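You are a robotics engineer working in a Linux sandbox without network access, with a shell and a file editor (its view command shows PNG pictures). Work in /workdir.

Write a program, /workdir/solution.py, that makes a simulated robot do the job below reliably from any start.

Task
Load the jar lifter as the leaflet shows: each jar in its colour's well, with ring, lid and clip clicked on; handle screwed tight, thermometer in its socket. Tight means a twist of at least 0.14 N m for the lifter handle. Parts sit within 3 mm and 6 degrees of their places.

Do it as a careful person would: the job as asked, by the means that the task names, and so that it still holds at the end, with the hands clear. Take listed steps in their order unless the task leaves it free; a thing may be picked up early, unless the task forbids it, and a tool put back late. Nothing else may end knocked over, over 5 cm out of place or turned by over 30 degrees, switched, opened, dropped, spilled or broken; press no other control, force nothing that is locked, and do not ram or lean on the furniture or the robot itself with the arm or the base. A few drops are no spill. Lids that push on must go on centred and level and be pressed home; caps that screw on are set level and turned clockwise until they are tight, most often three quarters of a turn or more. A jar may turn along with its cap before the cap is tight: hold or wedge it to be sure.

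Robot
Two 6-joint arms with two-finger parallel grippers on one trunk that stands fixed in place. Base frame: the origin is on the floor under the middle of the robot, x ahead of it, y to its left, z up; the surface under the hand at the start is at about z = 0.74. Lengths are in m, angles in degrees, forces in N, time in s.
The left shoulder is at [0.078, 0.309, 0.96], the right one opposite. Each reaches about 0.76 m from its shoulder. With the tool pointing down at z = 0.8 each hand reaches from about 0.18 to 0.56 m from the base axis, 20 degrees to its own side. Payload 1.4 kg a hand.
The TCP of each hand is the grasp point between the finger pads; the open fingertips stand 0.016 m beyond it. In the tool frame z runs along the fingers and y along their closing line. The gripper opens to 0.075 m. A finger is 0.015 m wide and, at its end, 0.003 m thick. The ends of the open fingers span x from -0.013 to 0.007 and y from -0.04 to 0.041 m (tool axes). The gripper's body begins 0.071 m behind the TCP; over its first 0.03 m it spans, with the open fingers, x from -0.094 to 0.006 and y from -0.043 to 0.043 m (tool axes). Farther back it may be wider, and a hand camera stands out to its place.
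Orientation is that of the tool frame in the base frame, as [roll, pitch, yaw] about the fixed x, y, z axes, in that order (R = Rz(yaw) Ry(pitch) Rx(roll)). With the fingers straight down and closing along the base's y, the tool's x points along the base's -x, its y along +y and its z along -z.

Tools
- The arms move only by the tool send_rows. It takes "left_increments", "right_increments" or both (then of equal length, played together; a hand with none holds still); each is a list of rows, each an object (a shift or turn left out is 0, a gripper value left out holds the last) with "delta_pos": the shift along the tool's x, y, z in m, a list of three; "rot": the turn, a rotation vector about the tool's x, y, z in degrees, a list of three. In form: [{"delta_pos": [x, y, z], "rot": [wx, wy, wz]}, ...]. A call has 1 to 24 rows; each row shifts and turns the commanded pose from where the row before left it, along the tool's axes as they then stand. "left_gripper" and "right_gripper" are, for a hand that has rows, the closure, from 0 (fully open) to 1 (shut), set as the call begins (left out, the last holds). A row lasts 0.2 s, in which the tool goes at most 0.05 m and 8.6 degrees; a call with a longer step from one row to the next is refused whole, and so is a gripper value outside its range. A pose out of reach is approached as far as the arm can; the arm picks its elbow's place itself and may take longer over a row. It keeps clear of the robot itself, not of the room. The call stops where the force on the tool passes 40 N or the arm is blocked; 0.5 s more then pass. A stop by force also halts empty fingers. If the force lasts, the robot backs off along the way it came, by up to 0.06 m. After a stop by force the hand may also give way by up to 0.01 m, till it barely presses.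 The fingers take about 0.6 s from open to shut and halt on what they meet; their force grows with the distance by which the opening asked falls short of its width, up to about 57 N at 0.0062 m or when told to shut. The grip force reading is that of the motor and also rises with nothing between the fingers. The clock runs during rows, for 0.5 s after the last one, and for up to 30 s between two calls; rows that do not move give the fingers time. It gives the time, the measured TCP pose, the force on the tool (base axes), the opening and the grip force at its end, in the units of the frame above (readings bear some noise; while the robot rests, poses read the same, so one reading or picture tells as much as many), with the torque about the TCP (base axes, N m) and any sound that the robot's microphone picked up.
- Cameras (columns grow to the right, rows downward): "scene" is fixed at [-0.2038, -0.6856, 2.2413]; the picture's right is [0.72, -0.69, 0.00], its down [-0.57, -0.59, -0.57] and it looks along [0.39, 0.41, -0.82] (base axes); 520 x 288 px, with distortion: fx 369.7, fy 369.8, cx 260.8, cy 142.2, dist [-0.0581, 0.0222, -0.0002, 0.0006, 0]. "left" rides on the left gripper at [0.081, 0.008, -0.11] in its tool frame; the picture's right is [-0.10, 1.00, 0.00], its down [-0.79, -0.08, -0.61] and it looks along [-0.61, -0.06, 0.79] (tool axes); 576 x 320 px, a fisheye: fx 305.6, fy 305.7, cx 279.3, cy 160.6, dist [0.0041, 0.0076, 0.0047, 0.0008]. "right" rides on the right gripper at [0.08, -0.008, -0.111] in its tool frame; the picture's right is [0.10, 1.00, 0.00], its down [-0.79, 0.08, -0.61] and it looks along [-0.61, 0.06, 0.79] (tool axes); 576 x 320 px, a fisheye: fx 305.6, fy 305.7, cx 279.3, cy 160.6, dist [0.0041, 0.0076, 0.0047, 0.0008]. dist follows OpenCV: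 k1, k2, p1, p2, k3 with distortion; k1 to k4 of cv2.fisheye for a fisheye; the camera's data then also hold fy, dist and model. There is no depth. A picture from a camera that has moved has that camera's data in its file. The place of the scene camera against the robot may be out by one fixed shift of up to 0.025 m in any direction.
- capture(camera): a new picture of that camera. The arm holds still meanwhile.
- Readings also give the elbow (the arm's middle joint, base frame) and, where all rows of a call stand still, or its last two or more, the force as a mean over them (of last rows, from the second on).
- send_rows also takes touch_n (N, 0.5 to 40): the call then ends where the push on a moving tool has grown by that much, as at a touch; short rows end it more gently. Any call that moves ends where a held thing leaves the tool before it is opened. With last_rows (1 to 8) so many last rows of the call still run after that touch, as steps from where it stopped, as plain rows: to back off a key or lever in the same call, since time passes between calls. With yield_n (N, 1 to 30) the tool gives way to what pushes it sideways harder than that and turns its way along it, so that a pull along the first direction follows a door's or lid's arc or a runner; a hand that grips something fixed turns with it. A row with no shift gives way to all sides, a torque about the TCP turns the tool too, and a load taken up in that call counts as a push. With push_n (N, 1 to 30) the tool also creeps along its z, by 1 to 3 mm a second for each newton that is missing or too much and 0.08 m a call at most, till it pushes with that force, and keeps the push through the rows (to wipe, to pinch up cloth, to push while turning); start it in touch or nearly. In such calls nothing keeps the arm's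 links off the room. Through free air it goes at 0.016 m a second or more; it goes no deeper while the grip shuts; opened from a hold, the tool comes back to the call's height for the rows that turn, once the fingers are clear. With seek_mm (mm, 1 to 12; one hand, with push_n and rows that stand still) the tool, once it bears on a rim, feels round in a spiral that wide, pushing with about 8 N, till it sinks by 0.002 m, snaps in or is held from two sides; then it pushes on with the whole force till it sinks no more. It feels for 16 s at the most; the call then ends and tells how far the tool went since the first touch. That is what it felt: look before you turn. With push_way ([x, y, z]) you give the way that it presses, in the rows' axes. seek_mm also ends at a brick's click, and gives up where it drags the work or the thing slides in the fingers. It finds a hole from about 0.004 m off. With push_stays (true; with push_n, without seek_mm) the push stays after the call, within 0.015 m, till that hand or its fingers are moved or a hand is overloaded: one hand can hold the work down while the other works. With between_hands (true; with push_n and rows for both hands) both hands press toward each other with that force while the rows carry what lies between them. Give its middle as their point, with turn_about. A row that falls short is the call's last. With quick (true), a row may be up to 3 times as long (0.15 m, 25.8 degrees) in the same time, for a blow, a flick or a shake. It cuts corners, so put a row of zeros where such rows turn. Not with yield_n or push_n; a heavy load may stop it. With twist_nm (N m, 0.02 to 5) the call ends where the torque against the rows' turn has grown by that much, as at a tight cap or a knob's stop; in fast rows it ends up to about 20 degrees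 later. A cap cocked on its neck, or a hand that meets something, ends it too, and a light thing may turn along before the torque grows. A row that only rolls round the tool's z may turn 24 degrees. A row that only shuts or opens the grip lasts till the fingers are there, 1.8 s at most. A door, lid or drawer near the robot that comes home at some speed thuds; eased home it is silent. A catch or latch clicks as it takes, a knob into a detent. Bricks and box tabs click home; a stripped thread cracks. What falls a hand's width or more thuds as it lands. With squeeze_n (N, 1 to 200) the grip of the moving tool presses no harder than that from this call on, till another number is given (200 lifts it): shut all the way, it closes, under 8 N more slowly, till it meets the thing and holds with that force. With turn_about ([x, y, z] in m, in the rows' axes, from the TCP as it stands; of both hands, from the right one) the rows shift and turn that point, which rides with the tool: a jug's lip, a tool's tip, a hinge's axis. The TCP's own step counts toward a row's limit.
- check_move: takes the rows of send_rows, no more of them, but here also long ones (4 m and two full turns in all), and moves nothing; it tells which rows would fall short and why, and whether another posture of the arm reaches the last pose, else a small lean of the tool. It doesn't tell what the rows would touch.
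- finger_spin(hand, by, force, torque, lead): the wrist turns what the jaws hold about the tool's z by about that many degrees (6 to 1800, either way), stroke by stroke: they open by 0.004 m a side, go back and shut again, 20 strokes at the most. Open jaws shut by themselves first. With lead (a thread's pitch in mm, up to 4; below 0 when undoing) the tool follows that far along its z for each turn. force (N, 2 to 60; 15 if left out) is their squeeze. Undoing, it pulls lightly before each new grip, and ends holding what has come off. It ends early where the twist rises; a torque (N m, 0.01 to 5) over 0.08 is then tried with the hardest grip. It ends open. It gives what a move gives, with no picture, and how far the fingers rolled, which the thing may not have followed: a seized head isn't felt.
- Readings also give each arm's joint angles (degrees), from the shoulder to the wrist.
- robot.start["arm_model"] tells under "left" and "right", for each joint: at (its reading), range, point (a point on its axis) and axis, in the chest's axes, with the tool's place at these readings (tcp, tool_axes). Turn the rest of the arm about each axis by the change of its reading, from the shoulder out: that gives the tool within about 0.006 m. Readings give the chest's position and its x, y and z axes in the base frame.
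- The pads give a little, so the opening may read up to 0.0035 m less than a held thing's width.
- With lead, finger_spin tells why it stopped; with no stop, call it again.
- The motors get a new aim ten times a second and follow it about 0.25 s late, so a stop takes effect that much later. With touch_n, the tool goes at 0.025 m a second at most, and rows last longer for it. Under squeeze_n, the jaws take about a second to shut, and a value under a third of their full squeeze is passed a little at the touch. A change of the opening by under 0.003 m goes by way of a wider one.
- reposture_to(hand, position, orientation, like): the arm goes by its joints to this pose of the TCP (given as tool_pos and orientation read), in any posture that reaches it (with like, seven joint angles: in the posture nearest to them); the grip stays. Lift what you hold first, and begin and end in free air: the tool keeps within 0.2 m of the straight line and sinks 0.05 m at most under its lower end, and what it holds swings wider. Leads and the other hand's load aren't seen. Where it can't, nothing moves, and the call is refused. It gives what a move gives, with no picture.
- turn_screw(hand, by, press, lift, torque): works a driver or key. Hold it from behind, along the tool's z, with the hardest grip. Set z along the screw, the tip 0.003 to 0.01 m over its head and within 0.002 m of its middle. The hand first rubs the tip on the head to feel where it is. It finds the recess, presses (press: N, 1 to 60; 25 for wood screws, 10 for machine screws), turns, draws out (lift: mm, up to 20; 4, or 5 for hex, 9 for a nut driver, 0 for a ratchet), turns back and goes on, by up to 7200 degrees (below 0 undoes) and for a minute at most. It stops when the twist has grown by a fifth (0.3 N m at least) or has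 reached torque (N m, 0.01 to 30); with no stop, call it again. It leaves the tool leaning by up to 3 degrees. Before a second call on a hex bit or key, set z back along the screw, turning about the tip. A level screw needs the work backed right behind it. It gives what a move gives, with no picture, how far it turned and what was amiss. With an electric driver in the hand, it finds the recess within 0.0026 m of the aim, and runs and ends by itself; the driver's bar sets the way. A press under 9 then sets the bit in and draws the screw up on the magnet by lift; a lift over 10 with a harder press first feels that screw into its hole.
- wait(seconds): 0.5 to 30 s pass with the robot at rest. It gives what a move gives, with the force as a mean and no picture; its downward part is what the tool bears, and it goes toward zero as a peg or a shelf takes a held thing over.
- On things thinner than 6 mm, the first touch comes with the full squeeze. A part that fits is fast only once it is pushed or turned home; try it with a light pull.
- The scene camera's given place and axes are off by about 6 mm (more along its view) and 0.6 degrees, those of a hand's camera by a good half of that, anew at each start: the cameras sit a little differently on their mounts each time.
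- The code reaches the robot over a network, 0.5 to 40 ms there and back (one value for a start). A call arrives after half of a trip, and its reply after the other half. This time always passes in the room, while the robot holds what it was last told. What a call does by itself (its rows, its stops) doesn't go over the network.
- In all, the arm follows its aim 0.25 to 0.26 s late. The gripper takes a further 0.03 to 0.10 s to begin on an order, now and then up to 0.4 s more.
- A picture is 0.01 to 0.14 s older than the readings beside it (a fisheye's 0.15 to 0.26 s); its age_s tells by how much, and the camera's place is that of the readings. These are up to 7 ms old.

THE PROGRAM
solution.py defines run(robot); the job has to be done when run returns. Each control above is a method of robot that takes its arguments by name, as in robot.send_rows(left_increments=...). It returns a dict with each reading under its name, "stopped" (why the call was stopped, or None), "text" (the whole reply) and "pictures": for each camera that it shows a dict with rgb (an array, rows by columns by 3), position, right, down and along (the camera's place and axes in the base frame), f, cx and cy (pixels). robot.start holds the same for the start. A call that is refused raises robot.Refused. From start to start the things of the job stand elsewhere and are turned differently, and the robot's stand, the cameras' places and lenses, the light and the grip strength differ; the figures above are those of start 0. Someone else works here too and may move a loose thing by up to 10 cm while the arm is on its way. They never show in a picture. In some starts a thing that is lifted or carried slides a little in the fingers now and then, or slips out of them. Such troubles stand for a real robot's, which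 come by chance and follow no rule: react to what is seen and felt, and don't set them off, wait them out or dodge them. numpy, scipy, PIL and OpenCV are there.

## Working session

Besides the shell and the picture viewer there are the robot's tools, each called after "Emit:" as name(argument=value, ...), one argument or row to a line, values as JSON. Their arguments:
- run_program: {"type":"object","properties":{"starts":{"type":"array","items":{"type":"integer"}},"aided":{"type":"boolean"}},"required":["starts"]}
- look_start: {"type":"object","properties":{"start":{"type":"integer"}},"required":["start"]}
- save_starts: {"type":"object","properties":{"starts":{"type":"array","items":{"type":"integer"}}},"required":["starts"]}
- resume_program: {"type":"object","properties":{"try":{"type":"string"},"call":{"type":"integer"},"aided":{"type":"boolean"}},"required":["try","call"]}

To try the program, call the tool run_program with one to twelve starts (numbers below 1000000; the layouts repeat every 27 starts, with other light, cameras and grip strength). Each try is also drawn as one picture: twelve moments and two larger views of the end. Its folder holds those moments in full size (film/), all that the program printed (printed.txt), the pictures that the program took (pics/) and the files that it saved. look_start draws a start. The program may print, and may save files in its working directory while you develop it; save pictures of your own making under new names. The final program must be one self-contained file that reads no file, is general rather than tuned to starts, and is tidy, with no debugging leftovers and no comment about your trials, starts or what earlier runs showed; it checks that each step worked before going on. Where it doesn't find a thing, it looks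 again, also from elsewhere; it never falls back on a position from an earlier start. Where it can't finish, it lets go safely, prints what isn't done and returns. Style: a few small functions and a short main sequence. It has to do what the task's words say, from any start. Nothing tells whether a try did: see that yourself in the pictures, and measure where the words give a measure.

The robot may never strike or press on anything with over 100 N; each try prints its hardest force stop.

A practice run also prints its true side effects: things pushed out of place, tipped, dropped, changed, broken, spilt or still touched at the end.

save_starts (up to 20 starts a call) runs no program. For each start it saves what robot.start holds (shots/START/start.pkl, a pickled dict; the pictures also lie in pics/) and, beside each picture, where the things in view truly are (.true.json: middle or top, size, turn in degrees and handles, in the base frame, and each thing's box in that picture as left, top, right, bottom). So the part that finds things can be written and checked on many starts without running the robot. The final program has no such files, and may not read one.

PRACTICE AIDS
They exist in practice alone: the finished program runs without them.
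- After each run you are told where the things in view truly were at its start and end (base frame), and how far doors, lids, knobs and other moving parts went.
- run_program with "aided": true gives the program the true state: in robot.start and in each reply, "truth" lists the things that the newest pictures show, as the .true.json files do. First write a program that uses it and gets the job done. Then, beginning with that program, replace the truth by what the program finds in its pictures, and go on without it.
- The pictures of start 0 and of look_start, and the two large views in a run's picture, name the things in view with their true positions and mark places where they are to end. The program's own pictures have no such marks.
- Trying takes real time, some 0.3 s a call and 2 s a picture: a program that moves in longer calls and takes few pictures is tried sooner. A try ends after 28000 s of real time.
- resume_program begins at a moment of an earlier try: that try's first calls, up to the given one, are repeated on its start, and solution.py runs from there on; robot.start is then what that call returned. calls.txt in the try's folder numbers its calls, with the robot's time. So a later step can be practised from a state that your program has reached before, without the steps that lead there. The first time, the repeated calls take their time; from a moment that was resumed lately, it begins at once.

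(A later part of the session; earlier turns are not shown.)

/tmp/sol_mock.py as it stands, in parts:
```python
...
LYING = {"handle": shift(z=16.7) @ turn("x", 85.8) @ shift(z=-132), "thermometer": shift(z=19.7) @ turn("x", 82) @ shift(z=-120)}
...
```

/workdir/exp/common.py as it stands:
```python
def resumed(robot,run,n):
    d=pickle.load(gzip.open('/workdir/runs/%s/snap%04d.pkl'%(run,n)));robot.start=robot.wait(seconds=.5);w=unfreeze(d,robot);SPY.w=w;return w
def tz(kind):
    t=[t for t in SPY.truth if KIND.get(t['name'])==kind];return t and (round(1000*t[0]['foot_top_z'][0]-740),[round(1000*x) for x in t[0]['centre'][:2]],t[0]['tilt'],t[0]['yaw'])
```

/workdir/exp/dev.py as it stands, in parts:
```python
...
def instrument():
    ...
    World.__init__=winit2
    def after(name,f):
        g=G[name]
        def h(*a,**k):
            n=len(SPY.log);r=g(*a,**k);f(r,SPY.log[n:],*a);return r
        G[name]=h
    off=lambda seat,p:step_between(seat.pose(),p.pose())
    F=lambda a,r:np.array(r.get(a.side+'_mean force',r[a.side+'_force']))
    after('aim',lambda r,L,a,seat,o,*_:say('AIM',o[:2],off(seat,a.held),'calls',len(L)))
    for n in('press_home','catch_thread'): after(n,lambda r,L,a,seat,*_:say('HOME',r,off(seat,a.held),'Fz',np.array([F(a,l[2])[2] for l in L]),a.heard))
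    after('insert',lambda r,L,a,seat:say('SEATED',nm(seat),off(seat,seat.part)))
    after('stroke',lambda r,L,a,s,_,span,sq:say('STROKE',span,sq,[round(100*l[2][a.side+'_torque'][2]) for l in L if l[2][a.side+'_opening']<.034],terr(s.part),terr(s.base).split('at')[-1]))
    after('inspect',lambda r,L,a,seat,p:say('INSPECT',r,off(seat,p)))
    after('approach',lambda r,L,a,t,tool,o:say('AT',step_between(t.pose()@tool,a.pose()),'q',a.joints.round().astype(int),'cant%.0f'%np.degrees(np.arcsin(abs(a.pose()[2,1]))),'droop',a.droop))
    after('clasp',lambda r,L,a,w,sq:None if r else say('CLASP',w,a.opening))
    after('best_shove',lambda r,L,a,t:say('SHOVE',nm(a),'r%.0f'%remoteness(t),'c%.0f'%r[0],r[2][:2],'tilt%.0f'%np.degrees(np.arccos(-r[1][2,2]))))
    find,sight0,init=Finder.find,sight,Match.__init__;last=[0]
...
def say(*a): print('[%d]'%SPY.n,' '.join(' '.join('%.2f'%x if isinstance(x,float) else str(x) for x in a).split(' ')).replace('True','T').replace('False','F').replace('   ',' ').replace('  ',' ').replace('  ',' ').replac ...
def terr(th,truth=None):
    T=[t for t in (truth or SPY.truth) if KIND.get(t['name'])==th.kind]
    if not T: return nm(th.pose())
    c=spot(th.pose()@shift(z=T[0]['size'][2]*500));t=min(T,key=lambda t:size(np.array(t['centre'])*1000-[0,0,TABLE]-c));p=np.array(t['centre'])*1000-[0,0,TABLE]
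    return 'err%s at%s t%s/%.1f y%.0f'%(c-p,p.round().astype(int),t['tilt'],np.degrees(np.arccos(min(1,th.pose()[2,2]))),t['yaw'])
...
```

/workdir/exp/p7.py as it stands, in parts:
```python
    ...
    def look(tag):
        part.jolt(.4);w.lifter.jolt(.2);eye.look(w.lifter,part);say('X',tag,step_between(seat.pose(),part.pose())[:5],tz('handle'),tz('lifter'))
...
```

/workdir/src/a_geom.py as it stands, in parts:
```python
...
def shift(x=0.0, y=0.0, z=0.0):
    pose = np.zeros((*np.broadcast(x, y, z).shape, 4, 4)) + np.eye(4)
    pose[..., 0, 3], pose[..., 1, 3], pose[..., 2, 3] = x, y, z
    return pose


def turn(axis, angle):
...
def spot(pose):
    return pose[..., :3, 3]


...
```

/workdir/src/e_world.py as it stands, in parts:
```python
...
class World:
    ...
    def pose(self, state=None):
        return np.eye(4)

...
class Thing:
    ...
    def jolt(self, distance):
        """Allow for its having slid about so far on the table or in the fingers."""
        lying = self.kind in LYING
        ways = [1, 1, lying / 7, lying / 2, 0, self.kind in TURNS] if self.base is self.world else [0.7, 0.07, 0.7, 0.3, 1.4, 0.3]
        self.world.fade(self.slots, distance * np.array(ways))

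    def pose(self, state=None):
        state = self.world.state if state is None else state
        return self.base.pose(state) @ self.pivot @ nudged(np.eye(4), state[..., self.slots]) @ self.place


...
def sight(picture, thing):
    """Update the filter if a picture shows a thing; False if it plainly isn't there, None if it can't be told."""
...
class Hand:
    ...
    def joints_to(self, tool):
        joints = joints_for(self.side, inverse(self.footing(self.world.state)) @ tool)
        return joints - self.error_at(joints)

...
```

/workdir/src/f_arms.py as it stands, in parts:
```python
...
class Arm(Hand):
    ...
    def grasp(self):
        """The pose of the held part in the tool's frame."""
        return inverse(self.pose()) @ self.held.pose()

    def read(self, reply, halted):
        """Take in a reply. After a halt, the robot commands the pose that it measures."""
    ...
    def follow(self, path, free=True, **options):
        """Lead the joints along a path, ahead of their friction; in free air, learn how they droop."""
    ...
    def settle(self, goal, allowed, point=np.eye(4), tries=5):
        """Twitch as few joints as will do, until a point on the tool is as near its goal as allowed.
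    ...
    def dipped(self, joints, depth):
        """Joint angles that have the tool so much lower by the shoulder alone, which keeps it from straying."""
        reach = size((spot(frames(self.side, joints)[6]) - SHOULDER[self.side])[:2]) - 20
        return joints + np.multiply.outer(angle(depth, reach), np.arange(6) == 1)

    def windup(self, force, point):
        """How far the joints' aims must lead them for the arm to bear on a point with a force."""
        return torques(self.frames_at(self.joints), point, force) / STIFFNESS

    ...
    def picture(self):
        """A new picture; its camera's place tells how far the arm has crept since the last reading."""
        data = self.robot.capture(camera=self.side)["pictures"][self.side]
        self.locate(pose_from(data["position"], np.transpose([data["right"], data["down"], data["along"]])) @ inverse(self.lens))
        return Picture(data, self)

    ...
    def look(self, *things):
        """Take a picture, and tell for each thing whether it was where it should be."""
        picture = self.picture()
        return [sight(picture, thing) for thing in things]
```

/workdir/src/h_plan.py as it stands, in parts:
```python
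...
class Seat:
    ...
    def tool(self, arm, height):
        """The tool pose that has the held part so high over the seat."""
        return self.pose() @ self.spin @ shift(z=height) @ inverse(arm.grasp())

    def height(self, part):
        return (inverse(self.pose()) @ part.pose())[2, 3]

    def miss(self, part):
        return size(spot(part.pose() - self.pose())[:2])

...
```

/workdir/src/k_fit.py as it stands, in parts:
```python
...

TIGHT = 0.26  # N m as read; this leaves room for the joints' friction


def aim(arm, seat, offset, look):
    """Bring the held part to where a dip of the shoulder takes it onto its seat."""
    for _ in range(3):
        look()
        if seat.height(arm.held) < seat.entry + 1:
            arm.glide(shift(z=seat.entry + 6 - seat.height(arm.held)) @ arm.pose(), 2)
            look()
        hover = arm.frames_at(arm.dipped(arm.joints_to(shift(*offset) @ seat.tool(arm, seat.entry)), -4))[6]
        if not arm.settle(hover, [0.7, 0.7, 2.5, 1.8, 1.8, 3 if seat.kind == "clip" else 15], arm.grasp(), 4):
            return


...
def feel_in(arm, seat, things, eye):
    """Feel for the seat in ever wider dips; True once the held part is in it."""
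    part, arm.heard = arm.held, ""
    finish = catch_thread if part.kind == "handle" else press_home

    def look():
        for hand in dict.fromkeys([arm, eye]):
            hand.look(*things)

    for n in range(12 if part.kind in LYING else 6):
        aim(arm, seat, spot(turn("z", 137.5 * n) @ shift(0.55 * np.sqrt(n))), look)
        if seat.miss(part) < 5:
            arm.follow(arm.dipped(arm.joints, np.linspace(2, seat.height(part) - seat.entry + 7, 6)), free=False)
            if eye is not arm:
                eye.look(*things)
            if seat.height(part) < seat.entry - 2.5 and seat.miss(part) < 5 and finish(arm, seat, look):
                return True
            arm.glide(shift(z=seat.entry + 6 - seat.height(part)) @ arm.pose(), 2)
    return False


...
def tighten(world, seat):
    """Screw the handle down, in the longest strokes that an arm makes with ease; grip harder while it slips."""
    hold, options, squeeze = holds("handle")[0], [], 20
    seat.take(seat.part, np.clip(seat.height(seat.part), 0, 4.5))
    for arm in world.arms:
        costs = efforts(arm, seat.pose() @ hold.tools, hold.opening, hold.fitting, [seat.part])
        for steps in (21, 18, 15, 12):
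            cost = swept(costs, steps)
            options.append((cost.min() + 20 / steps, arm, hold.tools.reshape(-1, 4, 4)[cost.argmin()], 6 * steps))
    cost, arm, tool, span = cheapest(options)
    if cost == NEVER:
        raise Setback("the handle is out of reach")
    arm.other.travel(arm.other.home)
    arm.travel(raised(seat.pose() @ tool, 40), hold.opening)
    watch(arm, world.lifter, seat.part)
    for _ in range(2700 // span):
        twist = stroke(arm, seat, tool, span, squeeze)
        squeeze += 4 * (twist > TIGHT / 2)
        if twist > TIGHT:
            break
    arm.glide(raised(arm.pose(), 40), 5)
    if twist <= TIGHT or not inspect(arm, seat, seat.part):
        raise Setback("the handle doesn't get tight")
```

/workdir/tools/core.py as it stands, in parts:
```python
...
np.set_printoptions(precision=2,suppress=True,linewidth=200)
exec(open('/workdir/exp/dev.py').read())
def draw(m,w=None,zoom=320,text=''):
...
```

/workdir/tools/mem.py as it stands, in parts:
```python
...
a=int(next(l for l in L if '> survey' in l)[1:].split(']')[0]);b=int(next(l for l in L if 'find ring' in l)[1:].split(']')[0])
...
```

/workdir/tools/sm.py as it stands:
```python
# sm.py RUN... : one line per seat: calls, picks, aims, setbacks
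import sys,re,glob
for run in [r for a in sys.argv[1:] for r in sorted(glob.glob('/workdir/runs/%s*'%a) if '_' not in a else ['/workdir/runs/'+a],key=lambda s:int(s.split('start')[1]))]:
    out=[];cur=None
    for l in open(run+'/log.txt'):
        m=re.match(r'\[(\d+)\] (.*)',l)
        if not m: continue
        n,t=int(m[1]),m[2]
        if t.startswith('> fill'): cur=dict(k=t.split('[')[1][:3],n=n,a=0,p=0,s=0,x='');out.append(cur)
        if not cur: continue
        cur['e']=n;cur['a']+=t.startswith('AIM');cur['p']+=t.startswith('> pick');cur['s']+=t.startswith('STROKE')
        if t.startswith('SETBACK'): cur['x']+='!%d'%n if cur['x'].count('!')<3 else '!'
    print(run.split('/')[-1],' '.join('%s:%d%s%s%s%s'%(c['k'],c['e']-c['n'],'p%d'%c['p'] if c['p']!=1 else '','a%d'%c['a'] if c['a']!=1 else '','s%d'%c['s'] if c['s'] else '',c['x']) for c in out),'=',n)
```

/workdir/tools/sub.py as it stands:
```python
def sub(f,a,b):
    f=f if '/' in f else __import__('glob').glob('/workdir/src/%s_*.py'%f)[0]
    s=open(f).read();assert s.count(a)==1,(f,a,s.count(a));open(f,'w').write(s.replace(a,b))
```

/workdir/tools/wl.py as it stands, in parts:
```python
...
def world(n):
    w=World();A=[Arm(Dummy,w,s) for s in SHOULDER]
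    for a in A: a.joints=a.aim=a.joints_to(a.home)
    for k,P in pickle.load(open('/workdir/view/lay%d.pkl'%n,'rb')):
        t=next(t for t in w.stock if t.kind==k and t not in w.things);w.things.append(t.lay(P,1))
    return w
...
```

```bash
cd /workdir; cat > /tmp/e.py <<'E'
exec(open('/workdir/tools/sub.py').read())
sub('k','TIGHT = 0.26','TIGHT = 0.2')
sub('k','squeeze += 4 * (twist','squeeze += 2 * (twist')
sub('k','''def aim(arm, seat, offset, look):''','''def aim(arm, seat, look):''')
sub('k','''arm.joints_to(shift(*offset) @ seat.tool(arm, seat.entry)), -4))[6]
        if not arm.settle(hover, [0.7, 0.7, 2.5, 1.8, 1.8, 3 if seat.kind == "clip" else 15], arm.grasp(), 4):
            return
''','''arm.joints_to(seat.tool(arm, seat.entry)), -4))[6]
        aside, spin = 1.5 if seat.kind in LYING else 0.7, 3 if seat.kind == "clip" else 15
        if not arm.settle(hover, [aside, aside, 2.5, 1.8, 1.8, spin], arm.grasp(), 4):
            return


def rub(arm, seat, force):
    """Slide the held part round in a spiral, so lightly that it drops into its seat in passing."""
    radii = np.linspace(1, 5 if seat.kind in LYING else 3, 44)
    spiral = shift(*spot(turn("z", 42 * np.arange(44)) @ shift(radii)).T)
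    path = arm.joints_to(spiral @ seat.tool(arm, min(seat.height(arm.held), seat.entry)))
    arm.follow(path + arm.windup([0, 0, -force], spot(arm.held.pose())), free=False)
''')
sub('k','''    """Feel for the seat in ever wider dips; True once the held part is in it."""''','''    """Dip and rub the held part on its seat; True once it is in."""''')
sub('k','''    for n in range(12 if part.kind in LYING else 6):
        aim(arm, seat, spot(turn("z", 137.5 * n) @ shift(0.55 * np.sqrt(n))), look)
        if seat.miss(part) < 5:
            arm.follow(arm.dipped(arm.joints, np.linspace(2, seat.height(part) - seat.entry + 7, 6)), free=False)
            if eye is not arm:
                eye.look(*things)
            if seat.height(part) < seat.entry - 2.5 and seat.miss(part) < 5 and finish(arm, seat, look):
                return True
''','''    def entered():
        if eye is not arm:
            part.jolt(0.4)
            eye.look(*things)
        return seat.height(part) < seat.entry - 2.5 and seat.miss(part) < 5

    for force in (1, 0.6, 1.4, 0.8, 0.3):
        aim(arm, seat, look)
        if seat.miss(part) < 5:
            arm.follow(arm.dipped(arm.joints, np.linspace(2, seat.height(part) - seat.entry + 7, 6)), free=False)
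            if (entered() or rub(arm, seat, force) or entered()) and finish(arm, seat, look):
                return True
''')
sub('f','''        picture = self.picture()
        return [sight(picture, thing) for thing in things]''','''        picture = self.picture()
        self.world.lifter.jolt(0.15)
        return [sight(picture, thing) for thing in things]''')
sub('/workdir/exp/dev.py','''after('aim',lambda r,L,a,seat,o,*_:say('AIM',o[:2],off(seat,a.held),'calls',len(L)))''','''after('aim',lambda r,L,a,seat,*_:say('AIM',off(seat,a.held),'calls',len(L)))
    after('rub',lambda r,L,a,seat,f:say('RUB',f,off(seat,a.held)))''')
sub('/workdir/tools/sm.py','''cur['s']+=t.startswith('STROKE')''','''cur['s']+=t.startswith('STROKE');cur['x']+='r'*t.startswith('RUB')+'K'*t.startswith('> rake')''')
E
python3 /tmp/e.py; ./mk exp/none.py; G='SETBACK|Error|cpu' tools/mk2.sh 7 3
```

```text
== mock 7 404 1069.5
[404] cpu 47.08
== mock 3 481 1250.1999999999987
[481] cpu 58.38
```

Emit:
run_program(
  starts=[54,55,56,57,58,60,62,63,64,66,75,76],
  aided=true,
)

```text
start 54: the program ran to its end; ended at 2622 s after 1363 calls; force stops 0; side effects: none; picture: runs/028_start54/film.png
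truly, at the start (base frame, m): jar lifter middle [0.397, 0.023, 0.761], turned 108.0 degrees; bottled plum jar middle [0.435, 0.221, 0.781], turned -18.0 degrees; rubber ring middle [0.435, -0.169, 0.762], turned -90.0 degrees; bottling lid middle [0.523, -0.2, 0.747], turned 44.0 degrees; bottled apricot jar middle [0.297, 0.327, 0.781], turned 28.0 degrees; rubber ring middle [0.435, -0.255, 0.762], turned -90.0 degrees; bottling lid middle [0.741, -0.249, 0.747], turned 124.0 degrees; bottled gooseberry jar middle [0.674, 0.255, 0.781], turned -72.0 degrees; rubber ring middle [0.435, -0.341, 0.762], turned -90.0 degrees; bottling lid middle [0.52, -0.384, 0.747], turned 87.0 degrees; bottling thermometer middle [0.33, -0.232, 0.752], turned -145.0 degrees; spring clip middle [0.572, 0.081, 0.759], turned 16.0 degrees; spring clip middle [0.484, 0.316, 0.759], turned 126.0 degrees; spring clip middle [0.585, 0.207, 0.759], turned -108.0 degrees; lifter handle middle [0.606, -0.083, 0.752], turned -94.0 degrees; ring board middle [0.435, -0.255, 0.752], turned -90.0 degrees
truly, at the end (base frame, m): jar lifter middle [0.394, 0.024, 0.761], turned 108.0 degrees; bottled plum jar middle [0.441, -0.018, 0.793], turned -9.0 degrees; bottling lid middle [0.408, 0.085, 0.835], turned 57.0 degrees; bottled apricot jar middle [0.408, 0.085, 0.793], turned 55.0 degrees; rubber ring middle [0.408, 0.085, 0.826], turned 22.0 degrees; bottling lid middle [0.334, 0.005, 0.835], turned 57.0 degrees; bottled gooseberry jar middle [0.335, 0.006, 0.793], turned -42.0 degrees; rubber ring middle [0.442, -0.018, 0.826], turned -106.0 degrees; bottling lid middle [0.442, -0.018, 0.835], turned 75.0 degrees; bottling thermometer middle [0.468, 0.048, 0.815], turned 169.0 degrees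; spring clip middle [0.335, 0.006, 0.839], turned 107.0 degrees; spring clip middle [0.441, -0.018, 0.839], turned 108.0 degrees; spring clip middle [0.408, 0.085, 0.839], turned -74.0 degrees; lifter handle middle [0.394, 0.024, 0.839], turned -171.0 degrees; ring board middle [0.431, -0.256, 0.752], turned -90.0 degrees
Setback: the lid won't go into its seat
Setback: the lid won't go into its seat
The lifter is loaded.

start 55: the program ran to its end; ended at 2929 s after 1336 calls; force stops 0; side effects: jar ring1 is still touched; picture: runs/028_start55/film.png
truly, at the start (base frame, m): jar lifter middle [0.556, -0.007, 0.761], turned -89.0 degrees; bottled plum jar middle [0.508, 0.175, 0.781], turned -108.0 degrees; rubber ring middle [0.424, -0.17, 0.762], turned -89.0 degrees; bottling lid middle [0.215, -0.184, 0.747], turned 131.0 degrees; bottled apricot jar middle [0.395, 0.272, 0.781], turned 90.0 degrees; rubber ring middle [0.425, -0.256, 0.762], turned -89.0 degrees; bottling lid middle [0.34, -0.013, 0.747], turned -89.0 degrees; bottled gooseberry jar middle [0.51, 0.362, 0.781], turned 163.0 degrees; rubber ring middle [0.426, -0.342, 0.762], turned -89.0 degrees; bottling lid middle [0.611, -0.355, 0.747], turned -54.0 degrees; bottling thermometer middle [0.519, -0.181, 0.752], turned 33.0 degrees; spring clip middle [0.503, 0.263, 0.759], turned 14.0 degrees; spring clip middle [0.359, 0.105, 0.759], turned 137.0 degrees; spring clip middle [0.61, 0.221, 0.759], turned 117.0 degrees; lifter handle middle [0.67, 0.145, 0.752], turned 165.0 degrees; ring board middle [0.425, -0.256, 0.752], turned -89.0 degrees
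truly, at the end (base frame, m): jar lifter middle [0.493, -0.051, 0.761], turned -65.0 degrees; bottled plum jar middle [0.441, -0.017, 0.793], turned 26.0 degrees; rubber ring middle [0.423, -0.182, 0.762], turned -91.0 degrees; bottling lid middle [0.215, -0.184, 0.747], turned 131.0 degrees; bottled apricot jar middle [0.487, -0.114, 0.793], turned 94.0 degrees; rubber ring middle [0.209, -0.501, 0.993], turned -67.0 degrees; bottling lid middle [0.34, -0.013, 0.747], turned -89.0 degrees; bottled gooseberry jar middle [0.55, -0.025, 0.793], turned 107.0 degrees; rubber ring middle [0.55, -0.025, 0.826], turned 7.0 degrees; bottling lid middle [0.611, -0.355, 0.747], turned -54.0 degrees; bottling thermometer middle [0.51, -0.192, 0.752], turned 47.0 degrees; spring clip middle [0.503, 0.263, 0.759], turned 14.0 degrees; spring clip middle [0.359, 0.105, 0.759], turned 137.0 degrees; spring clip middle [0.61, 0.221, 0.759], turned 117.0 degrees; lifter handle middle [0.493, -0.051, 0.839], turned -180.0 degrees; ring board middle [0.422, -0.269, 0.752], turned -91.0 degrees
Setback: the ring won't go into its seat
Setback: the ring won't go into its seat
Setback: there is no place to put the ring
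Setback: there is no place to put the ring
Setback: there is no place to put the ring
Setback: there is no place to put the ring
Setback: there is no place to put the ring
Setback: there is no place to put the ring
Setback: there is no place to put the ring
Setback: there is no place to put the ring
Setback: there is no place to put the ring
Not done: ring on the apricot jar, ring on the plum jar, lid on the gooseberry jar, lid on the apricot jar, lid on the plum jar, clip on the gooseberry jar, clip on the apricot jar, clip on the plum jar, thermometer on the lifter

start 56: the program ran to its end; ended at 3087 s after 1383 calls; force stops 0; side effects: none; picture: runs/028_start56/film.png
truly, at the start (base frame, m): jar lifter middle [0.453, 0.019, 0.761], turned -88.0 degrees; bottled plum jar middle [0.342, 0.225, 0.781], turned 174.0 degrees; rubber ring middle [0.458, -0.142, 0.762], turned -91.0 degrees; bottling lid middle [0.571, -0.442, 0.747], turned -5.0 degrees; bottled apricot jar middle [0.635, 0.275, 0.781], turned -125.0 degrees; rubber ring middle [0.456, -0.228, 0.762], turned -91.0 degrees; bottling lid middle [0.612, -0.365, 0.747], turned -93.0 degrees; bottled gooseberry jar middle [0.463, 0.285, 0.781], turned -17.0 degrees; rubber ring middle [0.454, -0.314, 0.762], turned -91.0 degrees; bottling lid middle [0.541, -0.262, 0.747], turned 87.0 degrees; bottling thermometer middle [0.65, -0.059, 0.752], turned -149.0 degrees; spring clip middle [0.339, -0.175, 0.759], turned 78.0 degrees; spring clip middle [0.45, 0.19, 0.759], turned 107.0 degrees; spring clip middle [0.622, 0.143, 0.759], turned -8.0 degrees; lifter handle middle [0.7, -0.271, 0.752], turned -179.0 degrees; ring board middle [0.456, -0.228, 0.752], turned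 -91.0 degrees
truly, at the end (base frame, m): jar lifter middle [0.453, 0.019, 0.761], turned -88.0 degrees; bottled plum jar middle [0.42, 0.07, 0.793], turned -21.0 degrees; bottling lid middle [0.571, -0.442, 0.747], turned -5.0 degrees; bottled apricot jar middle [0.425, -0.035, 0.793], turned -94.0 degrees; rubber ring middle [0.425, -0.036, 0.826], turned -17.0 degrees; bottling lid middle [0.612, -0.365, 0.747], turned -93.0 degrees; bottled gooseberry jar middle [0.515, 0.02, 0.793], turned -38.0 degrees; rubber ring middle [0.516, 0.02, 0.826], turned -7.0 degrees; bottling lid middle [0.54, -0.262, 0.747], turned 87.0 degrees; bottling thermometer middle [0.65, -0.059, 0.752], turned -149.0 degrees; spring clip middle [0.339, -0.175, 0.759], turned 78.0 degrees; spring clip middle [0.45, 0.19, 0.759], turned 107.0 degrees; spring clip middle [0.622, 0.143, 0.759], turned -8.0 degrees; lifter handle middle [0.453, 0.019, 0.839], turned -151.0 degrees
Setback: the gooseberry jar is not where it was
Setback: the ring won't go into its seat
Setback: the ring can't be fitted as it is held
Setback: the left arm stopped in row 10 (left hand): the held thing left the tool; the commanded pose is now the measured one
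Setback: the ring doesn't sit right
Setback: the fingers missed the ring
Setback: the fingers missed the ring
Setback: the left arm stopped in row 17 (left hand): the arm was blocked (arm near the robot's body); the commanded pose is now the measured one
Setback: the left arm stopped in row 17 (left hand): the arm was blocked (arm near the robot's body); the commanded pose is now the measured one
Setback: the left arm stopped in row 17 (left hand): the arm was blocked (arm near the robot's body); the commanded pose is now the measured one
Setback: the left arm stopped in row 17 (left hand): the arm was blocked (arm near the robot's body); the commanded pose is now the measured one
Setback: the left arm stopped in row 21 (left hand): the arm was blocked (arm near the robot's body); the commanded pose is now the measured one
Setback: the left arm stopped in row 18 (left hand): the arm was blocked (arm near the robot's body); the commanded pose is now the measured one
Setback: the left arm stopped in row 18 (left hand): the arm was blocked (arm near the robot's body); the commanded pose is now the measured one
Not done: ring on the plum jar, lid on the gooseberry jar, lid on the apricot jar, lid on the plum jar, clip on the gooseberry jar, clip on the apricot jar, clip on the plum jar, thermometer on the lifter

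start 57: the program ran to its end; ended at 3134 s after 1372 calls; force stops 0; side effects: none; picture: runs/028_start57/film.png
truly, at the start (base frame, m): jar lifter middle [0.548, -0.045, 0.761], turned -92.0 degrees; bottled plum jar middle [0.366, 0.407, 0.781], turned -46.0 degrees; rubber ring middle [0.35, -0.184, 0.762], turned -92.0 degrees; bottling lid middle [0.373, -0.01, 0.747], turned -89.0 degrees; bottled apricot jar middle [0.338, 0.079, 0.781], turned -104.0 degrees; rubber ring middle [0.348, -0.27, 0.762], turned -92.0 degrees; bottling lid middle [0.448, -0.482, 0.747], turned -46.0 degrees; bottled gooseberry jar middle [0.573, 0.139, 0.781], turned -165.0 degrees; rubber ring middle [0.346, -0.356, 0.762], turned -92.0 degrees; bottling lid middle [0.628, -0.396, 0.747], turned 58.0 degrees; bottling thermometer middle [0.338, -0.508, 0.752], turned -86.0 degrees; spring clip middle [0.586, 0.212, 0.759], turned -5.0 degrees; spring clip middle [0.5, 0.272, 0.759], turned -161.0 degrees; spring clip middle [0.347, 0.21, 0.759], turned 3.0 degrees; lifter handle middle [0.662, -0.276, 0.752], turned 145.0 degrees; ring board middle [0.348, -0.27, 0.752], turned -92.0 degrees
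truly, at the end (base frame, m): jar lifter middle [0.38, -0.086, 0.761], turned -77.0 degrees; bottled plum jar middle [0.366, 0.407, 0.781], turned -46.0 degrees; rubber ring middle [0.3, -0.214, 0.762], turned -79.0 degrees; bottling lid middle [0.307, 0.017, 0.747], turned -135.0 degrees; bottled apricot jar middle [0.338, 0.079, 0.781], turned -104.0 degrees; rubber ring middle [0.317, -0.298, 0.762], turned -78.0 degrees; bottling lid middle [0.448, -0.482, 0.747], turned -46.0 degrees; bottled gooseberry jar middle [0.552, -0.051, 0.768], turned 4.0 degrees; rubber ring middle [0.334, -0.382, 0.762], turned -78.0 degrees; bottling lid middle [0.628, -0.396, 0.747], turned 58.0 degrees; bottling thermometer middle [0.338, -0.508, 0.752], turned -86.0 degrees; spring clip middle [0.586, 0.212, 0.759], turned -5.0 degrees; spring clip middle [0.5, 0.272, 0.759], turned -161.0 degrees; spring clip middle [0.347, 0.21, 0.759], turned 3.0 degrees; lifter handle middle [0.38, -0.086, 0.839], turned 101.0 degrees; ring board middle [0.317, -0.298, 0.752], turned -78.0 degrees
Setback: the gooseberry jar won't go into its seat
Setback: the gooseberry jar doesn't sit right
Setback: no gooseberry jar is to be seen
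Setback: no gooseberry jar is to be seen
Setback: no gooseberry jar is to be seen
Setback: no gooseberry jar is to be seen
Setback: no gooseberry jar is to be seen
Setback: no gooseberry jar is to be seen
Setback: no gooseberry jar is to be seen
Not done: gooseberry jar on the lifter, plum jar on the lifter, apricot jar on the lifter, ring on the gooseberry jar, ring on the plum jar, ring on the apricot jar, lid on the gooseberry jar, lid on the plum jar, lid on the apricot jar, clip on the gooseberry jar, clip on the plum jar, clip on the apricot jar, thermometer on the lifter

start 58: the program ran to its end; ended at 2576 s after 1273 calls; force stops 0; side effects: lifter meter is still touched; picture: runs/028_start58/film.png
truly, at the start (base frame, m): jar lifter middle [0.447, 0.141, 0.761], turned -95.0 degrees; bottled plum jar middle [0.633, 0.336, 0.781], turned -70.0 degrees; rubber ring middle [0.515, -0.046, 0.762], turned -87.0 degrees; bottling lid middle [0.608, 0.052, 0.747], turned -32.0 degrees; bottled apricot jar middle [0.505, 0.324, 0.781], turned 27.0 degrees; rubber ring middle [0.52, -0.132, 0.762], turned -87.0 degrees; bottling lid middle [0.295, -0.085, 0.747], turned 13.0 degrees; bottled gooseberry jar middle [0.382, 0.298, 0.781], turned -80.0 degrees; rubber ring middle [0.525, -0.218, 0.762], turned -87.0 degrees; bottling lid middle [0.421, -0.341, 0.747], turned -169.0 degrees; bottling thermometer middle [0.705, -0.18, 0.752], turned 124.0 degrees; spring clip middle [0.433, 0.41, 0.759], turned 29.0 degrees; spring clip middle [0.288, 0.389, 0.759], turned 103.0 degrees; spring clip middle [0.571, 0.503, 0.759], turned -97.0 degrees; lifter handle middle [0.629, 0.2, 0.752], turned -153.0 degrees; ring board middle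 [0.52, -0.132, 0.752], turned -87.0 degrees
truly, at the end (base frame, m): jar lifter middle [0.445, 0.146, 0.761], turned -96.0 degrees; bottled plum jar middle [0.421, 0.203, 0.793], turned -128.0 degrees; rubber ring middle [0.507, 0.141, 0.826], turned -55.0 degrees; bottling lid middle [0.421, 0.203, 0.835], turned -79.0 degrees; bottled apricot jar middle [0.409, 0.094, 0.793], turned -148.0 degrees; rubber ring middle [0.421, 0.203, 0.826], turned -116.0 degrees; bottling lid middle [0.508, 0.141, 0.835], turned 55.0 degrees; bottled gooseberry jar middle [0.507, 0.141, 0.793], turned -38.0 degrees; rubber ring middle [0.409, 0.094, 0.826], turned -44.0 degrees; bottling lid middle [0.41, 0.094, 0.835], turned 180.0 degrees; bottling thermometer middle [0.199, -0.485, 1.006], turned 25.0 degrees; spring clip middle [0.421, 0.203, 0.839], turned 84.0 degrees; spring clip middle [0.507, 0.141, 0.839], turned 85.0 degrees; spring clip middle [0.409, 0.094, 0.839], turned -97.0 degrees; lifter handle middle [0.445, 0.146, 0.839], turned 96.0 degrees
Setback: the plum jar slipped out
Setback: there is no place to put the thermometer
Setback: there is no place to put the thermometer
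Setback: there is no place to put the thermometer
Setback: there is no place to put the thermometer
Setback: there is no place to put the thermometer
Setback: there is no place to put the thermometer
Setback: there is no place to put the thermometer
Setback: there is no place to put the thermometer
Setback: there is no place to put the thermometer
Setback: there is no place to put the thermometer
Setback: there is no place to put the thermometer
Not done: thermometer on the lifter

start 60: the program ran to its end; ended at 3139 s after 1500 calls; force stops 1, the hardest at 40 N; side effects: none; picture: runs/028_start60/film.png
truly, at the start (base frame, m): jar lifter middle [0.423, -0.034, 0.761], turned -88.0 degrees; bottled plum jar middle [0.376, 0.125, 0.781], turned -36.0 degrees; rubber ring middle [0.427, -0.2, 0.762], turned -92.0 degrees; bottling lid middle [0.527, -0.198, 0.747], turned -107.0 degrees; bottled apricot jar middle [0.511, 0.147, 0.781], turned -52.0 degrees; rubber ring middle [0.424, -0.286, 0.762], turned -92.0 degrees; bottling lid middle [0.243, -0.318, 0.747], turned 72.0 degrees; bottled gooseberry jar middle [0.305, 0.263, 0.781], turned 20.0 degrees; rubber ring middle [0.421, -0.372, 0.762], turned -92.0 degrees; bottling lid middle [0.584, -0.356, 0.747], turned -51.0 degrees; bottling thermometer middle [0.274, -0.31, 0.752], turned -9.0 degrees; spring clip middle [0.598, 0.064, 0.759], turned -66.0 degrees; spring clip middle [0.556, 0.23, 0.759], turned -173.0 degrees; spring clip middle [0.617, 0.302, 0.759], turned 67.0 degrees; lifter handle middle [0.68, -0.192, 0.752], turned -1.0 degrees; ring board middle [0.424, -0.286, 0.752], turned -92.0 degrees
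truly, at the end (base frame, m): jar lifter middle [0.418, -0.042, 0.761], turned -90.0 degrees; bottled plum jar middle [0.386, 0.011, 0.793], turned -38.0 degrees; rubber ring middle [0.481, -0.043, 0.826], turned -74.0 degrees; bottling lid middle [0.48, -0.043, 0.835], turned -85.0 degrees; bottled apricot jar middle [0.387, -0.096, 0.793], turned -93.0 degrees; rubber ring middle [0.386, -0.096, 0.826], turned 118.0 degrees; bottling lid middle [0.386, 0.012, 0.835], turned -99.0 degrees; bottled gooseberry jar middle [0.481, -0.043, 0.793], turned 59.0 degrees; rubber ring middle [0.386, 0.011, 0.826], turned -2.0 degrees; bottling lid middle [0.387, -0.095, 0.835], turned 9.0 degrees; bottling thermometer middle [0.253, -0.125, 0.752], turned 45.0 degrees; spring clip middle [0.481, -0.043, 0.839], turned -92.0 degrees; spring clip middle [0.508, 0.221, 0.749], turned -153.0 degrees; spring clip middle [0.387, -0.096, 0.839], turned 89.0 degrees; lifter handle middle [0.418, -0.042, 0.839], turned 98.0 degrees; ring board middle [0.422, -0.286, 0.752], turned -92.0 degrees
Setback: the fingers missed the lid
Setback: the clip slipped out
Setback: the clip can't be drawn nearer
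Setback: the clip can't be drawn nearer
Setback: the clip can't be drawn nearer
Setback: the clip can't be drawn nearer
Setback: no clip is to be seen
Setback: no clip is to be seen
Setback: no clip is to be seen
RuntimeError('cap')

start 62: the program ran to its end; ended at 2374 s after 1161 calls; force stops 0; side effects: none; picture: runs/028_start62/film.png
truly, at the start (base frame, m): jar lifter middle [0.46, -0.1, 0.761], turned -90.0 degrees; bottled plum jar middle [0.412, 0.078, 0.781], turned 49.0 degrees; rubber ring middle [0.331, -0.295, 0.762], turned -94.0 degrees; bottling lid middle [0.656, -0.056, 0.747], turned -147.0 degrees; bottled apricot jar middle [0.509, 0.1, 0.781], turned 109.0 degrees; rubber ring middle [0.325, -0.38, 0.762], turned -94.0 degrees; bottling lid middle [0.493, -0.525, 0.747], turned -95.0 degrees; bottled gooseberry jar middle [0.473, 0.369, 0.781], turned 24.0 degrees; rubber ring middle [0.319, -0.466, 0.762], turned -94.0 degrees; bottling lid middle [0.533, -0.382, 0.747], turned -99.0 degrees; bottling thermometer middle [0.43, -0.365, 0.752], turned -113.0 degrees; spring clip middle [0.62, -0.176, 0.759], turned -38.0 degrees; spring clip middle [0.223, 0.103, 0.759], turned -92.0 degrees; spring clip middle [0.628, 0.153, 0.759], turned -154.0 degrees; lifter handle middle [0.637, 0.029, 0.759], turned 179.0 degrees; ring board middle [0.325, -0.38, 0.752], turned -94.0 degrees
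truly, at the end (base frame, m): jar lifter middle [0.46, -0.099, 0.761], turned -92.0 degrees; bottled plum jar middle [0.43, -0.044, 0.793], turned 26.0 degrees; rubber ring middle [0.428, -0.153, 0.826], turned -157.0 degrees; bottling lid middle [0.428, -0.153, 0.835], turned -108.0 degrees; bottled apricot jar middle [0.428, -0.153, 0.793], turned 118.0 degrees; rubber ring middle [0.429, -0.044, 0.826], turned 15.0 degrees; bottling lid middle [0.429, -0.044, 0.835], turned -30.0 degrees; bottled gooseberry jar middle [0.522, -0.102, 0.793], turned -32.0 degrees; rubber ring middle [0.522, -0.102, 0.826], turned -113.0 degrees; bottling lid middle [0.523, -0.103, 0.835], turned -71.0 degrees; bottling thermometer middle [0.383, -0.097, 0.815], turned 118.0 degrees; spring clip middle [0.43, -0.044, 0.839], turned -90.0 degrees; spring clip middle [0.522, -0.102, 0.839], turned -93.0 degrees; spring clip middle [0.428, -0.153, 0.839], turned -93.0 degrees; lifter handle middle [0.46, -0.099, 0.839], turned -171.0 degrees; ring board middle [0.324, -0.38, 0.752], turned -94.0 degrees
Setback: the handle slipped out
The lifter is loaded.

start 63: the program ran to its end; ended at 2149 s after 1121 calls; force stops 0; side effects: none; picture: runs/028_start63/film.png
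truly, at the start (base frame, m): jar lifter middle [0.445, 0.046, 0.761], turned -92.0 degrees; bottled plum jar middle [0.369, 0.21, 0.781], turned 85.0 degrees; rubber ring middle [0.338, -0.137, 0.762], turned -94.0 degrees; bottling lid middle [0.453, -0.145, 0.747], turned -99.0 degrees; bottled apricot jar middle [0.576, 0.236, 0.781], turned -143.0 degrees; rubber ring middle [0.332, -0.222, 0.762], turned -94.0 degrees; bottling lid middle [0.647, 0.123, 0.747], turned 143.0 degrees; bottled gooseberry jar middle [0.525, 0.394, 0.781], turned -105.0 degrees; rubber ring middle [0.326, -0.308, 0.762], turned -94.0 degrees; bottling lid middle [0.457, -0.337, 0.747], turned 119.0 degrees; bottling thermometer middle [0.788, -0.135, 0.752], turned -36.0 degrees; spring clip middle [0.409, 0.386, 0.759], turned -23.0 degrees; spring clip middle [0.472, 0.21, 0.759], turned -97.0 degrees; spring clip middle [0.627, 0.34, 0.759], turned 99.0 degrees; lifter handle middle [0.355, -0.383, 0.756], turned 50.0 degrees; ring board middle [0.332, -0.222, 0.752], turned -94.0 degrees
truly, at the end (base frame, m): jar lifter middle [0.444, 0.046, 0.761], turned -92.0 degrees; bottled plum jar middle [0.416, 0.101, 0.793], turned 86.0 degrees; rubber ring middle [0.507, 0.043, 0.826], turned -55.0 degrees; bottling lid middle [0.507, 0.043, 0.835], turned -51.0 degrees; bottled apricot jar middle [0.411, -0.007, 0.793], turned -31.0 degrees; rubber ring middle [0.416, 0.1, 0.826], turned -71.0 degrees; bottling lid middle [0.416, 0.101, 0.835], turned 94.0 degrees; bottled gooseberry jar middle [0.507, 0.043, 0.793], turned -150.0 degrees; rubber ring middle [0.411, -0.006, 0.826], turned -136.0 degrees; bottling lid middle [0.412, -0.006, 0.835], turned 165.0 degrees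; bottling thermometer middle [0.366, 0.049, 0.815], turned 41.0 degrees; spring clip middle [0.507, 0.043, 0.839], turned -92.0 degrees; spring clip middle [0.416, 0.101, 0.839], turned -91.0 degrees; spring clip middle [0.411, -0.007, 0.839], turned 88.0 degrees; lifter handle middle [0.444, 0.046, 0.839], turned -178.0 degrees; ring board middle [0.331, -0.221, 0.752], turned -93.0 degrees
Setback: the lid won't go into its seat
The lifter is loaded.

start 64: the program ran to its end; ended at 2707 s after 1116 calls; force stops 0; side effects: none; picture: runs/028_start64/film.png
truly, at the start (base frame, m): jar lifter middle [0.446, 0.099, 0.761], turned -90.0 degrees; bottled plum jar middle [0.23, 0.412, 0.781], turned -107.0 degrees; rubber ring middle [0.39, -0.065, 0.762], turned -86.0 degrees; bottling lid middle [0.621, 0.076, 0.747], turned 102.0 degrees; bottled apricot jar middle [0.465, 0.302, 0.781], turned 3.0 degrees; rubber ring middle [0.396, -0.151, 0.762], turned -86.0 degrees; bottling lid middle [0.463, -0.374, 0.747], turned -13.0 degrees; bottled gooseberry jar middle [0.593, 0.402, 0.781], turned -33.0 degrees; rubber ring middle [0.402, -0.237, 0.762], turned -86.0 degrees; bottling lid middle [0.495, -0.133, 0.747], turned -55.0 degrees; bottling thermometer middle [0.606, -0.255, 0.752], turned -39.0 degrees; spring clip middle [0.254, 0.147, 0.759], turned 31.0 degrees; spring clip middle [0.537, 0.489, 0.759], turned 164.0 degrees; spring clip middle [0.554, 0.248, 0.759], turned 130.0 degrees; lifter handle middle [0.695, -0.142, 0.752], turned 0.0 degrees; ring board middle [0.396, -0.151, 0.752], turned -86.0 degrees
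truly, at the end (base frame, m): jar lifter middle [0.448, 0.173, 0.761], turned -112.0 degrees; bottled plum jar middle [0.23, 0.412, 0.781], turned -107.0 degrees; rubber ring middle [0.39, -0.065, 0.762], turned -86.0 degrees; bottling lid middle [0.621, 0.076, 0.747], turned 102.0 degrees; bottled apricot jar middle [0.466, 0.306, 0.781], turned 1.0 degrees; rubber ring middle [0.396, -0.151, 0.762], turned -86.0 degrees; bottling lid middle [0.463, -0.374, 0.747], turned -13.0 degrees; bottled gooseberry jar middle [0.467, -0.008, 0.768], turned -95.0 degrees; rubber ring middle [0.402, -0.237, 0.762], turned -86.0 degrees; bottling lid middle [0.495, -0.133, 0.747], turned -55.0 degrees; bottling thermometer middle [0.606, -0.255, 0.752], turned -39.0 degrees; spring clip middle [0.254, 0.147, 0.759], turned 31.0 degrees; spring clip middle [0.537, 0.489, 0.759], turned 164.0 degrees; spring clip middle [0.554, 0.248, 0.759], turned 130.0 degrees; lifter handle middle [0.448, 0.173, 0.839], turned 149.0 degrees
Setback: the gooseberry jar doesn't sit right
Setback: no gooseberry jar is to be seen
Setback: no gooseberry jar is to be seen
Setback: no gooseberry jar is to be seen
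Setback: no gooseberry jar is to be seen
Setback: no gooseberry jar is to be seen
Setback: no gooseberry jar is to be seen
Setback: no gooseberry jar is to be seen
Setback: no gooseberry jar is to be seen
Not done: gooseberry jar on the lifter, plum jar on the lifter, apricot jar on the lifter, ring on the gooseberry jar, ring on the plum jar, ring on the apricot jar, lid on the gooseberry jar, lid on the plum jar, lid on the apricot jar, clip on the gooseberry jar, clip on the plum jar, clip on the apricot jar, thermometer on the lifter

start 66: the program ran to its end; ended at 2378 s after 1178 calls; force stops 0; side effects: none; picture: runs/028_start66/film.png
truly, at the start (base frame, m): jar lifter middle [0.447, -0.091, 0.761], turned -94.0 degrees; bottled plum jar middle [0.42, 0.188, 0.781], turned 82.0 degrees; rubber ring middle [0.47, -0.267, 0.762], turned -98.0 degrees; bottling lid middle [0.286, -0.506, 0.747], turned 78.0 degrees; bottled apricot jar middle [0.601, -0.082, 0.781], turned -179.0 degrees; rubber ring middle [0.459, -0.352, 0.762], turned -98.0 degrees; bottling lid middle [0.717, -0.331, 0.747], turned -137.0 degrees; bottled gooseberry jar middle [0.59, 0.356, 0.781], turned 143.0 degrees; rubber ring middle [0.447, -0.437, 0.762], turned -98.0 degrees; bottling lid middle [0.576, -0.556, 0.747], turned -77.0 degrees; bottling thermometer middle [0.505, -0.569, 0.759], turned -83.0 degrees; spring clip middle [0.595, 0.082, 0.759], turned 143.0 degrees; spring clip middle [0.427, 0.087, 0.759], turned 40.0 degrees; spring clip middle [0.496, 0.28, 0.759], turned 177.0 degrees; lifter handle middle [0.586, -0.481, 0.752], turned -143.0 degrees; ring board middle [0.459, -0.352, 0.752], turned -98.0 degrees
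truly, at the end (base frame, m): jar lifter middle [0.44, -0.045, 0.761], turned -94.0 degrees; bottled plum jar middle [0.412, 0.01, 0.793], turned 73.0 degrees; rubber ring middle [0.405, -0.097, 0.826], turned 102.0 degrees; bottling lid middle [0.502, -0.05, 0.835], turned 80.0 degrees; bottled apricot jar middle [0.405, -0.097, 0.793], turned -158.0 degrees; rubber ring middle [0.413, 0.01, 0.826], turned -37.0 degrees; bottling lid middle [0.413, 0.01, 0.835], turned 50.0 degrees; bottled gooseberry jar middle [0.501, -0.05, 0.793], turned 26.0 degrees; rubber ring middle [0.501, -0.049, 0.826], turned -78.0 degrees; bottling lid middle [0.405, -0.097, 0.835], turned -16.0 degrees; bottling thermometer middle [0.362, -0.039, 0.815], turned 63.0 degrees; spring clip middle [0.405, -0.097, 0.839], turned 85.0 degrees; spring clip middle [0.501, -0.05, 0.839], turned 86.0 degrees; spring clip middle [0.412, 0.01, 0.839], turned 85.0 degrees; lifter handle middle [0.44, -0.045, 0.839], turned 106.0 degrees; ring board middle [0.458, -0.352, 0.752], turned -98.0 degrees
Setback: the lifter is not where it was
Setback: the apricot jar doesn't sit right
The lifter is loaded.

start 75: the program ran to its end; ended at 2310 s after 1018 calls; force stops 1, the hardest at 40 N; side effects: none; picture: runs/028_start75/film.png
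truly, at the start (base frame, m): jar lifter middle [0.452, 0.002, 0.761], turned -88.0 degrees; bottled plum jar middle [0.24, 0.059, 0.781], turned -40.0 degrees; rubber ring middle [0.404, -0.166, 0.762], turned -90.0 degrees; bottling lid middle [0.777, -0.258, 0.747], turned -12.0 degrees; bottled apricot jar middle [0.216, 0.242, 0.781], turned -13.0 degrees; rubber ring middle [0.404, -0.252, 0.762], turned -90.0 degrees; bottling lid middle [0.648, -0.055, 0.747], turned -130.0 degrees; bottled gooseberry jar middle [0.578, 0.178, 0.781], turned -83.0 degrees; rubber ring middle [0.404, -0.338, 0.762], turned -90.0 degrees; bottling lid middle [0.495, -0.468, 0.747], turned -72.0 degrees; bottling thermometer middle [0.604, -0.33, 0.752], turned 57.0 degrees; spring clip middle [0.612, 0.067, 0.759], turned 128.0 degrees; spring clip middle [0.374, 0.458, 0.759], turned 148.0 degrees; spring clip middle [0.505, 0.315, 0.759], turned -146.0 degrees; lifter handle middle [0.549, -0.164, 0.752], turned 177.0 degrees; ring board middle [0.404, -0.252, 0.752], turned -90.0 degrees
truly, at the end (base frame, m): jar lifter middle [0.45, 0.001, 0.761], turned -87.0 degrees; bottled plum jar middle [0.417, 0.053, 0.793], turned -13.0 degrees; rubber ring middle [0.513, 0.005, 0.826], turned -32.0 degrees; bottling lid middle [0.778, -0.241, 0.747], turned -10.0 degrees; bottled apricot jar middle [0.422, -0.053, 0.793], turned -109.0 degrees; rubber ring middle [0.422, -0.052, 0.826], turned -80.0 degrees; bottling lid middle [0.422, -0.052, 0.835], turned -72.0 degrees; bottled gooseberry jar middle [0.512, 0.005, 0.793], turned -99.0 degrees; rubber ring middle [0.418, 0.053, 0.826], turned -159.0 degrees; bottling lid middle [0.513, 0.005, 0.835], turned -39.0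 degrees; bottling thermometer middle [0.605, -0.329, 0.752], turned 57.0 degrees; spring clip middle [0.612, 0.067, 0.759], turned 128.0 degrees; spring clip middle [0.374, 0.458, 0.759], turned 148.0 degrees; spring clip middle [0.505, 0.315, 0.759], turned -146.0 degrees; lifter handle middle [0.45, 0.001, 0.839], turned 180.0 degrees; ring board middle [0.404, -0.252, 0.752], turned -90.0 degrees
Setback: the lid can't be drawn nearer
Setback: the lid can't be drawn nearer
Setback: the lid can't be drawn nearer
Setback: the lid is not where it was
Setback: the lid can't be drawn nearer
Setback: the lid can't be drawn nearer
Setback: the right arm stopped in row 4 (right hand): the force on the tool passed its limit at 40 N (the readings are from after the stop); the commanded pose is now the measured one
Setback: the lid can't be drawn nearer
Setback: the lid can't be drawn nearer
Not done: lid on the plum jar, clip on the gooseberry jar, clip on the apricot jar, clip on the plum jar, thermometer on the lifter

start 76: the program ran to its end; ended at 2406 s after 1181 calls; force stops 0; side effects: none; picture: runs/028_start76/film.png
truly, at the start (base frame, m): jar lifter middle [0.455, 0.012, 0.761], turned -1.0 degrees; bottled plum jar middle [0.305, 0.336, 0.781], turned -176.0 degrees; rubber ring middle [0.331, -0.19, 0.762], turned -72.0 degrees; bottling lid middle [0.503, -0.202, 0.747], turned -22.0 degrees; bottled apricot jar middle [0.493, 0.32, 0.781], turned 119.0 degrees; rubber ring middle [0.357, -0.272, 0.762], turned -72.0 degrees; bottling lid middle [0.653, -0.029, 0.747], turned -175.0 degrees; bottled gooseberry jar middle [0.655, 0.072, 0.781], turned -8.0 degrees; rubber ring middle [0.384, -0.354, 0.762], turned -72.0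 degrees; bottling lid middle [0.559, -0.338, 0.747], turned 29.0 degrees; bottling thermometer middle [0.767, -0.22, 0.752], turned -11.0 degrees; spring clip middle [0.43, 0.455, 0.759], turned -106.0 degrees; spring clip middle [0.646, 0.21, 0.759], turned 127.0 degrees; spring clip middle [0.57, 0.396, 0.759], turned 163.0 degrees; lifter handle middle [0.559, -0.127, 0.752], turned -76.0 degrees; ring board middle [0.357, -0.272, 0.752], turned -72.0 degrees
truly, at the end (base frame, m): jar lifter middle [0.452, 0.014, 0.761], turned -5.0 degrees; bottled plum jar middle [0.396, -0.013, 0.793], turned 50.0 degrees; rubber ring middle [0.502, -0.023, 0.826], turned -47.0 degrees; bottling lid middle [0.501, -0.022, 0.835], turned -15.0 degrees; bottled apricot jar middle [0.502, -0.023, 0.793], turned -161.0 degrees; rubber ring middle [0.396, -0.013, 0.826], turned 152.0 degrees; bottling lid middle [0.396, -0.012, 0.835], turned -138.0 degrees; bottled gooseberry jar middle [0.458, 0.076, 0.793], turned -63.0 degrees; rubber ring middle [0.458, 0.077, 0.826], turned 82.0 degrees; bottling lid middle [0.458, 0.077, 0.835], turned 109.0 degrees; bottling thermometer middle [0.445, -0.064, 0.815], turned 92.0 degrees; spring clip middle [0.502, -0.023, 0.839], turned 174.0 degrees; spring clip middle [0.396, -0.013, 0.839], turned 175.0 degrees; spring clip middle [0.458, 0.076, 0.839], turned 175.0 degrees; lifter handle middle [0.452, 0.014, 0.839], turned -87.0 degrees; ring board middle [0.356, -0.272, 0.752], turned -73.0 degrees
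Setback: the handle slipped out
The lifter is loaded.
```

```bash
cd /workdir; sort -k2 -n /tmp/mon.txt | tail -1; awk 'NR%30==0' /tmp/mon.txt | tr '\n' ';'; python3 tools/sm.py 028; grep -h cpu runs/028*/log.txt | tr '\n' ' '
```

```text
11:45:09 3412 572 1.93
11:08:19 2891 1093 6.36;11:15:50 3027 957 0.63;11:23:21 3106 878 1.21;11:30:52 3221 763 0.67;11:38:23 3361 623 1.50;11:45:54 3409 575 1.64;11:53:24 1976 2008 0.97;12:00:55 1226 2758 0.50;028_start54 han:372p2a5s13rr plu:33 apr:43 goo:49 rin:32 rin:34 rin:37 lid:34 lid:34 lid:412p2a11K!914rr!1051 cli:50 cli:40 cli:57 the:68r = 1363
028_start55 han:532p2s16KKKK goo:122Kr apr:56 plu:80a3rrr rin:40 rin:438a10r!984rrrrr!1103!1137!!!!!!!! = 1336
028_start56 han:334p2s14Kr goo:84p2!404 apr:46 plu:64a2r rin:329p4a7rrr!694!726!742! rin:50 rin:411p9a0!997!1073!1125!!!!!! = 1383
028_start57 han:490p2s14KKKK goo:812a8!668r!774 = 1372
028_start58 han:264p2s12r goo:41 plu:104p2!386 apr:39 rin:30 rin:47 rin:45 lid:121a5 lid:43 lid:51r cli:32 cli:42 cli:51 the:296a0!1003!1039!1072!!!!!!!! = 1273
028_start60 han:323p2s12Kr goo:39 apr:76a3rr plu:46 rin:66a2rr rin:32 rin:40 lid:34r lid:43 lid:122p3!782 cli:157p2a4!912rrr cli:54 cli:401p0a0K!1099K!1135K!1193K! = 1500
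028_start62 han:312p3s12!87 goo:80p2 plu:41 apr:50 rin:39 rin:44 rin:29 lid:50 lid:52 lid:127K cli:34 cli:55 cli:62 the:123p2r = 1161
028_start63 han:268p2a2s12r goo:47 plu:40 apr:44r rin:44 rin:46 rin:39 lid:186a6r!726 lid:52 lid:46r cli:39 cli:48 cli:52 the:101p2 = 1121
028_start64 han:319p2s12K goo:729!437 = 1116
028_start66 han:279p3s13!95 goo:92p2 plu:48 apr:141p2a2!548 rin:41 rin:66a3rr rin:32 lid:49 lid:85p2 lid:75p2 cli:43 cli:44 cli:57r the:59 = 1178
028_start75 han:283p2a2s15rr goo:45 apr:60 plu:43 rin:34 rin:28 rin:32 lid:56 lid:45 lid:327p0a0K!691KK!780K!812K!K!K!K!K!K! = 1018
028_start76 han:296p3s14!83 apr:84p2 goo:54r plu:68a2r rin:56 rin:35 rin:39 lid:35 lid:56 lid:48 cli:61 cli:45 cli:66 the:169p2Kr = 1181
[1363] cpu 240.24 [1336] cpu 355.10 [1383] cpu 292.75 [1372] cpu 307.87 [1273] cpu 240.59 [1500] cpu 323.55 [1161] cpu 244.08 [1121] cpu 194.33 [1116] cpu 252.34 [1178] cpu 218.71 [1018] cpu 310.24 [1181] cpu 218.16 
```

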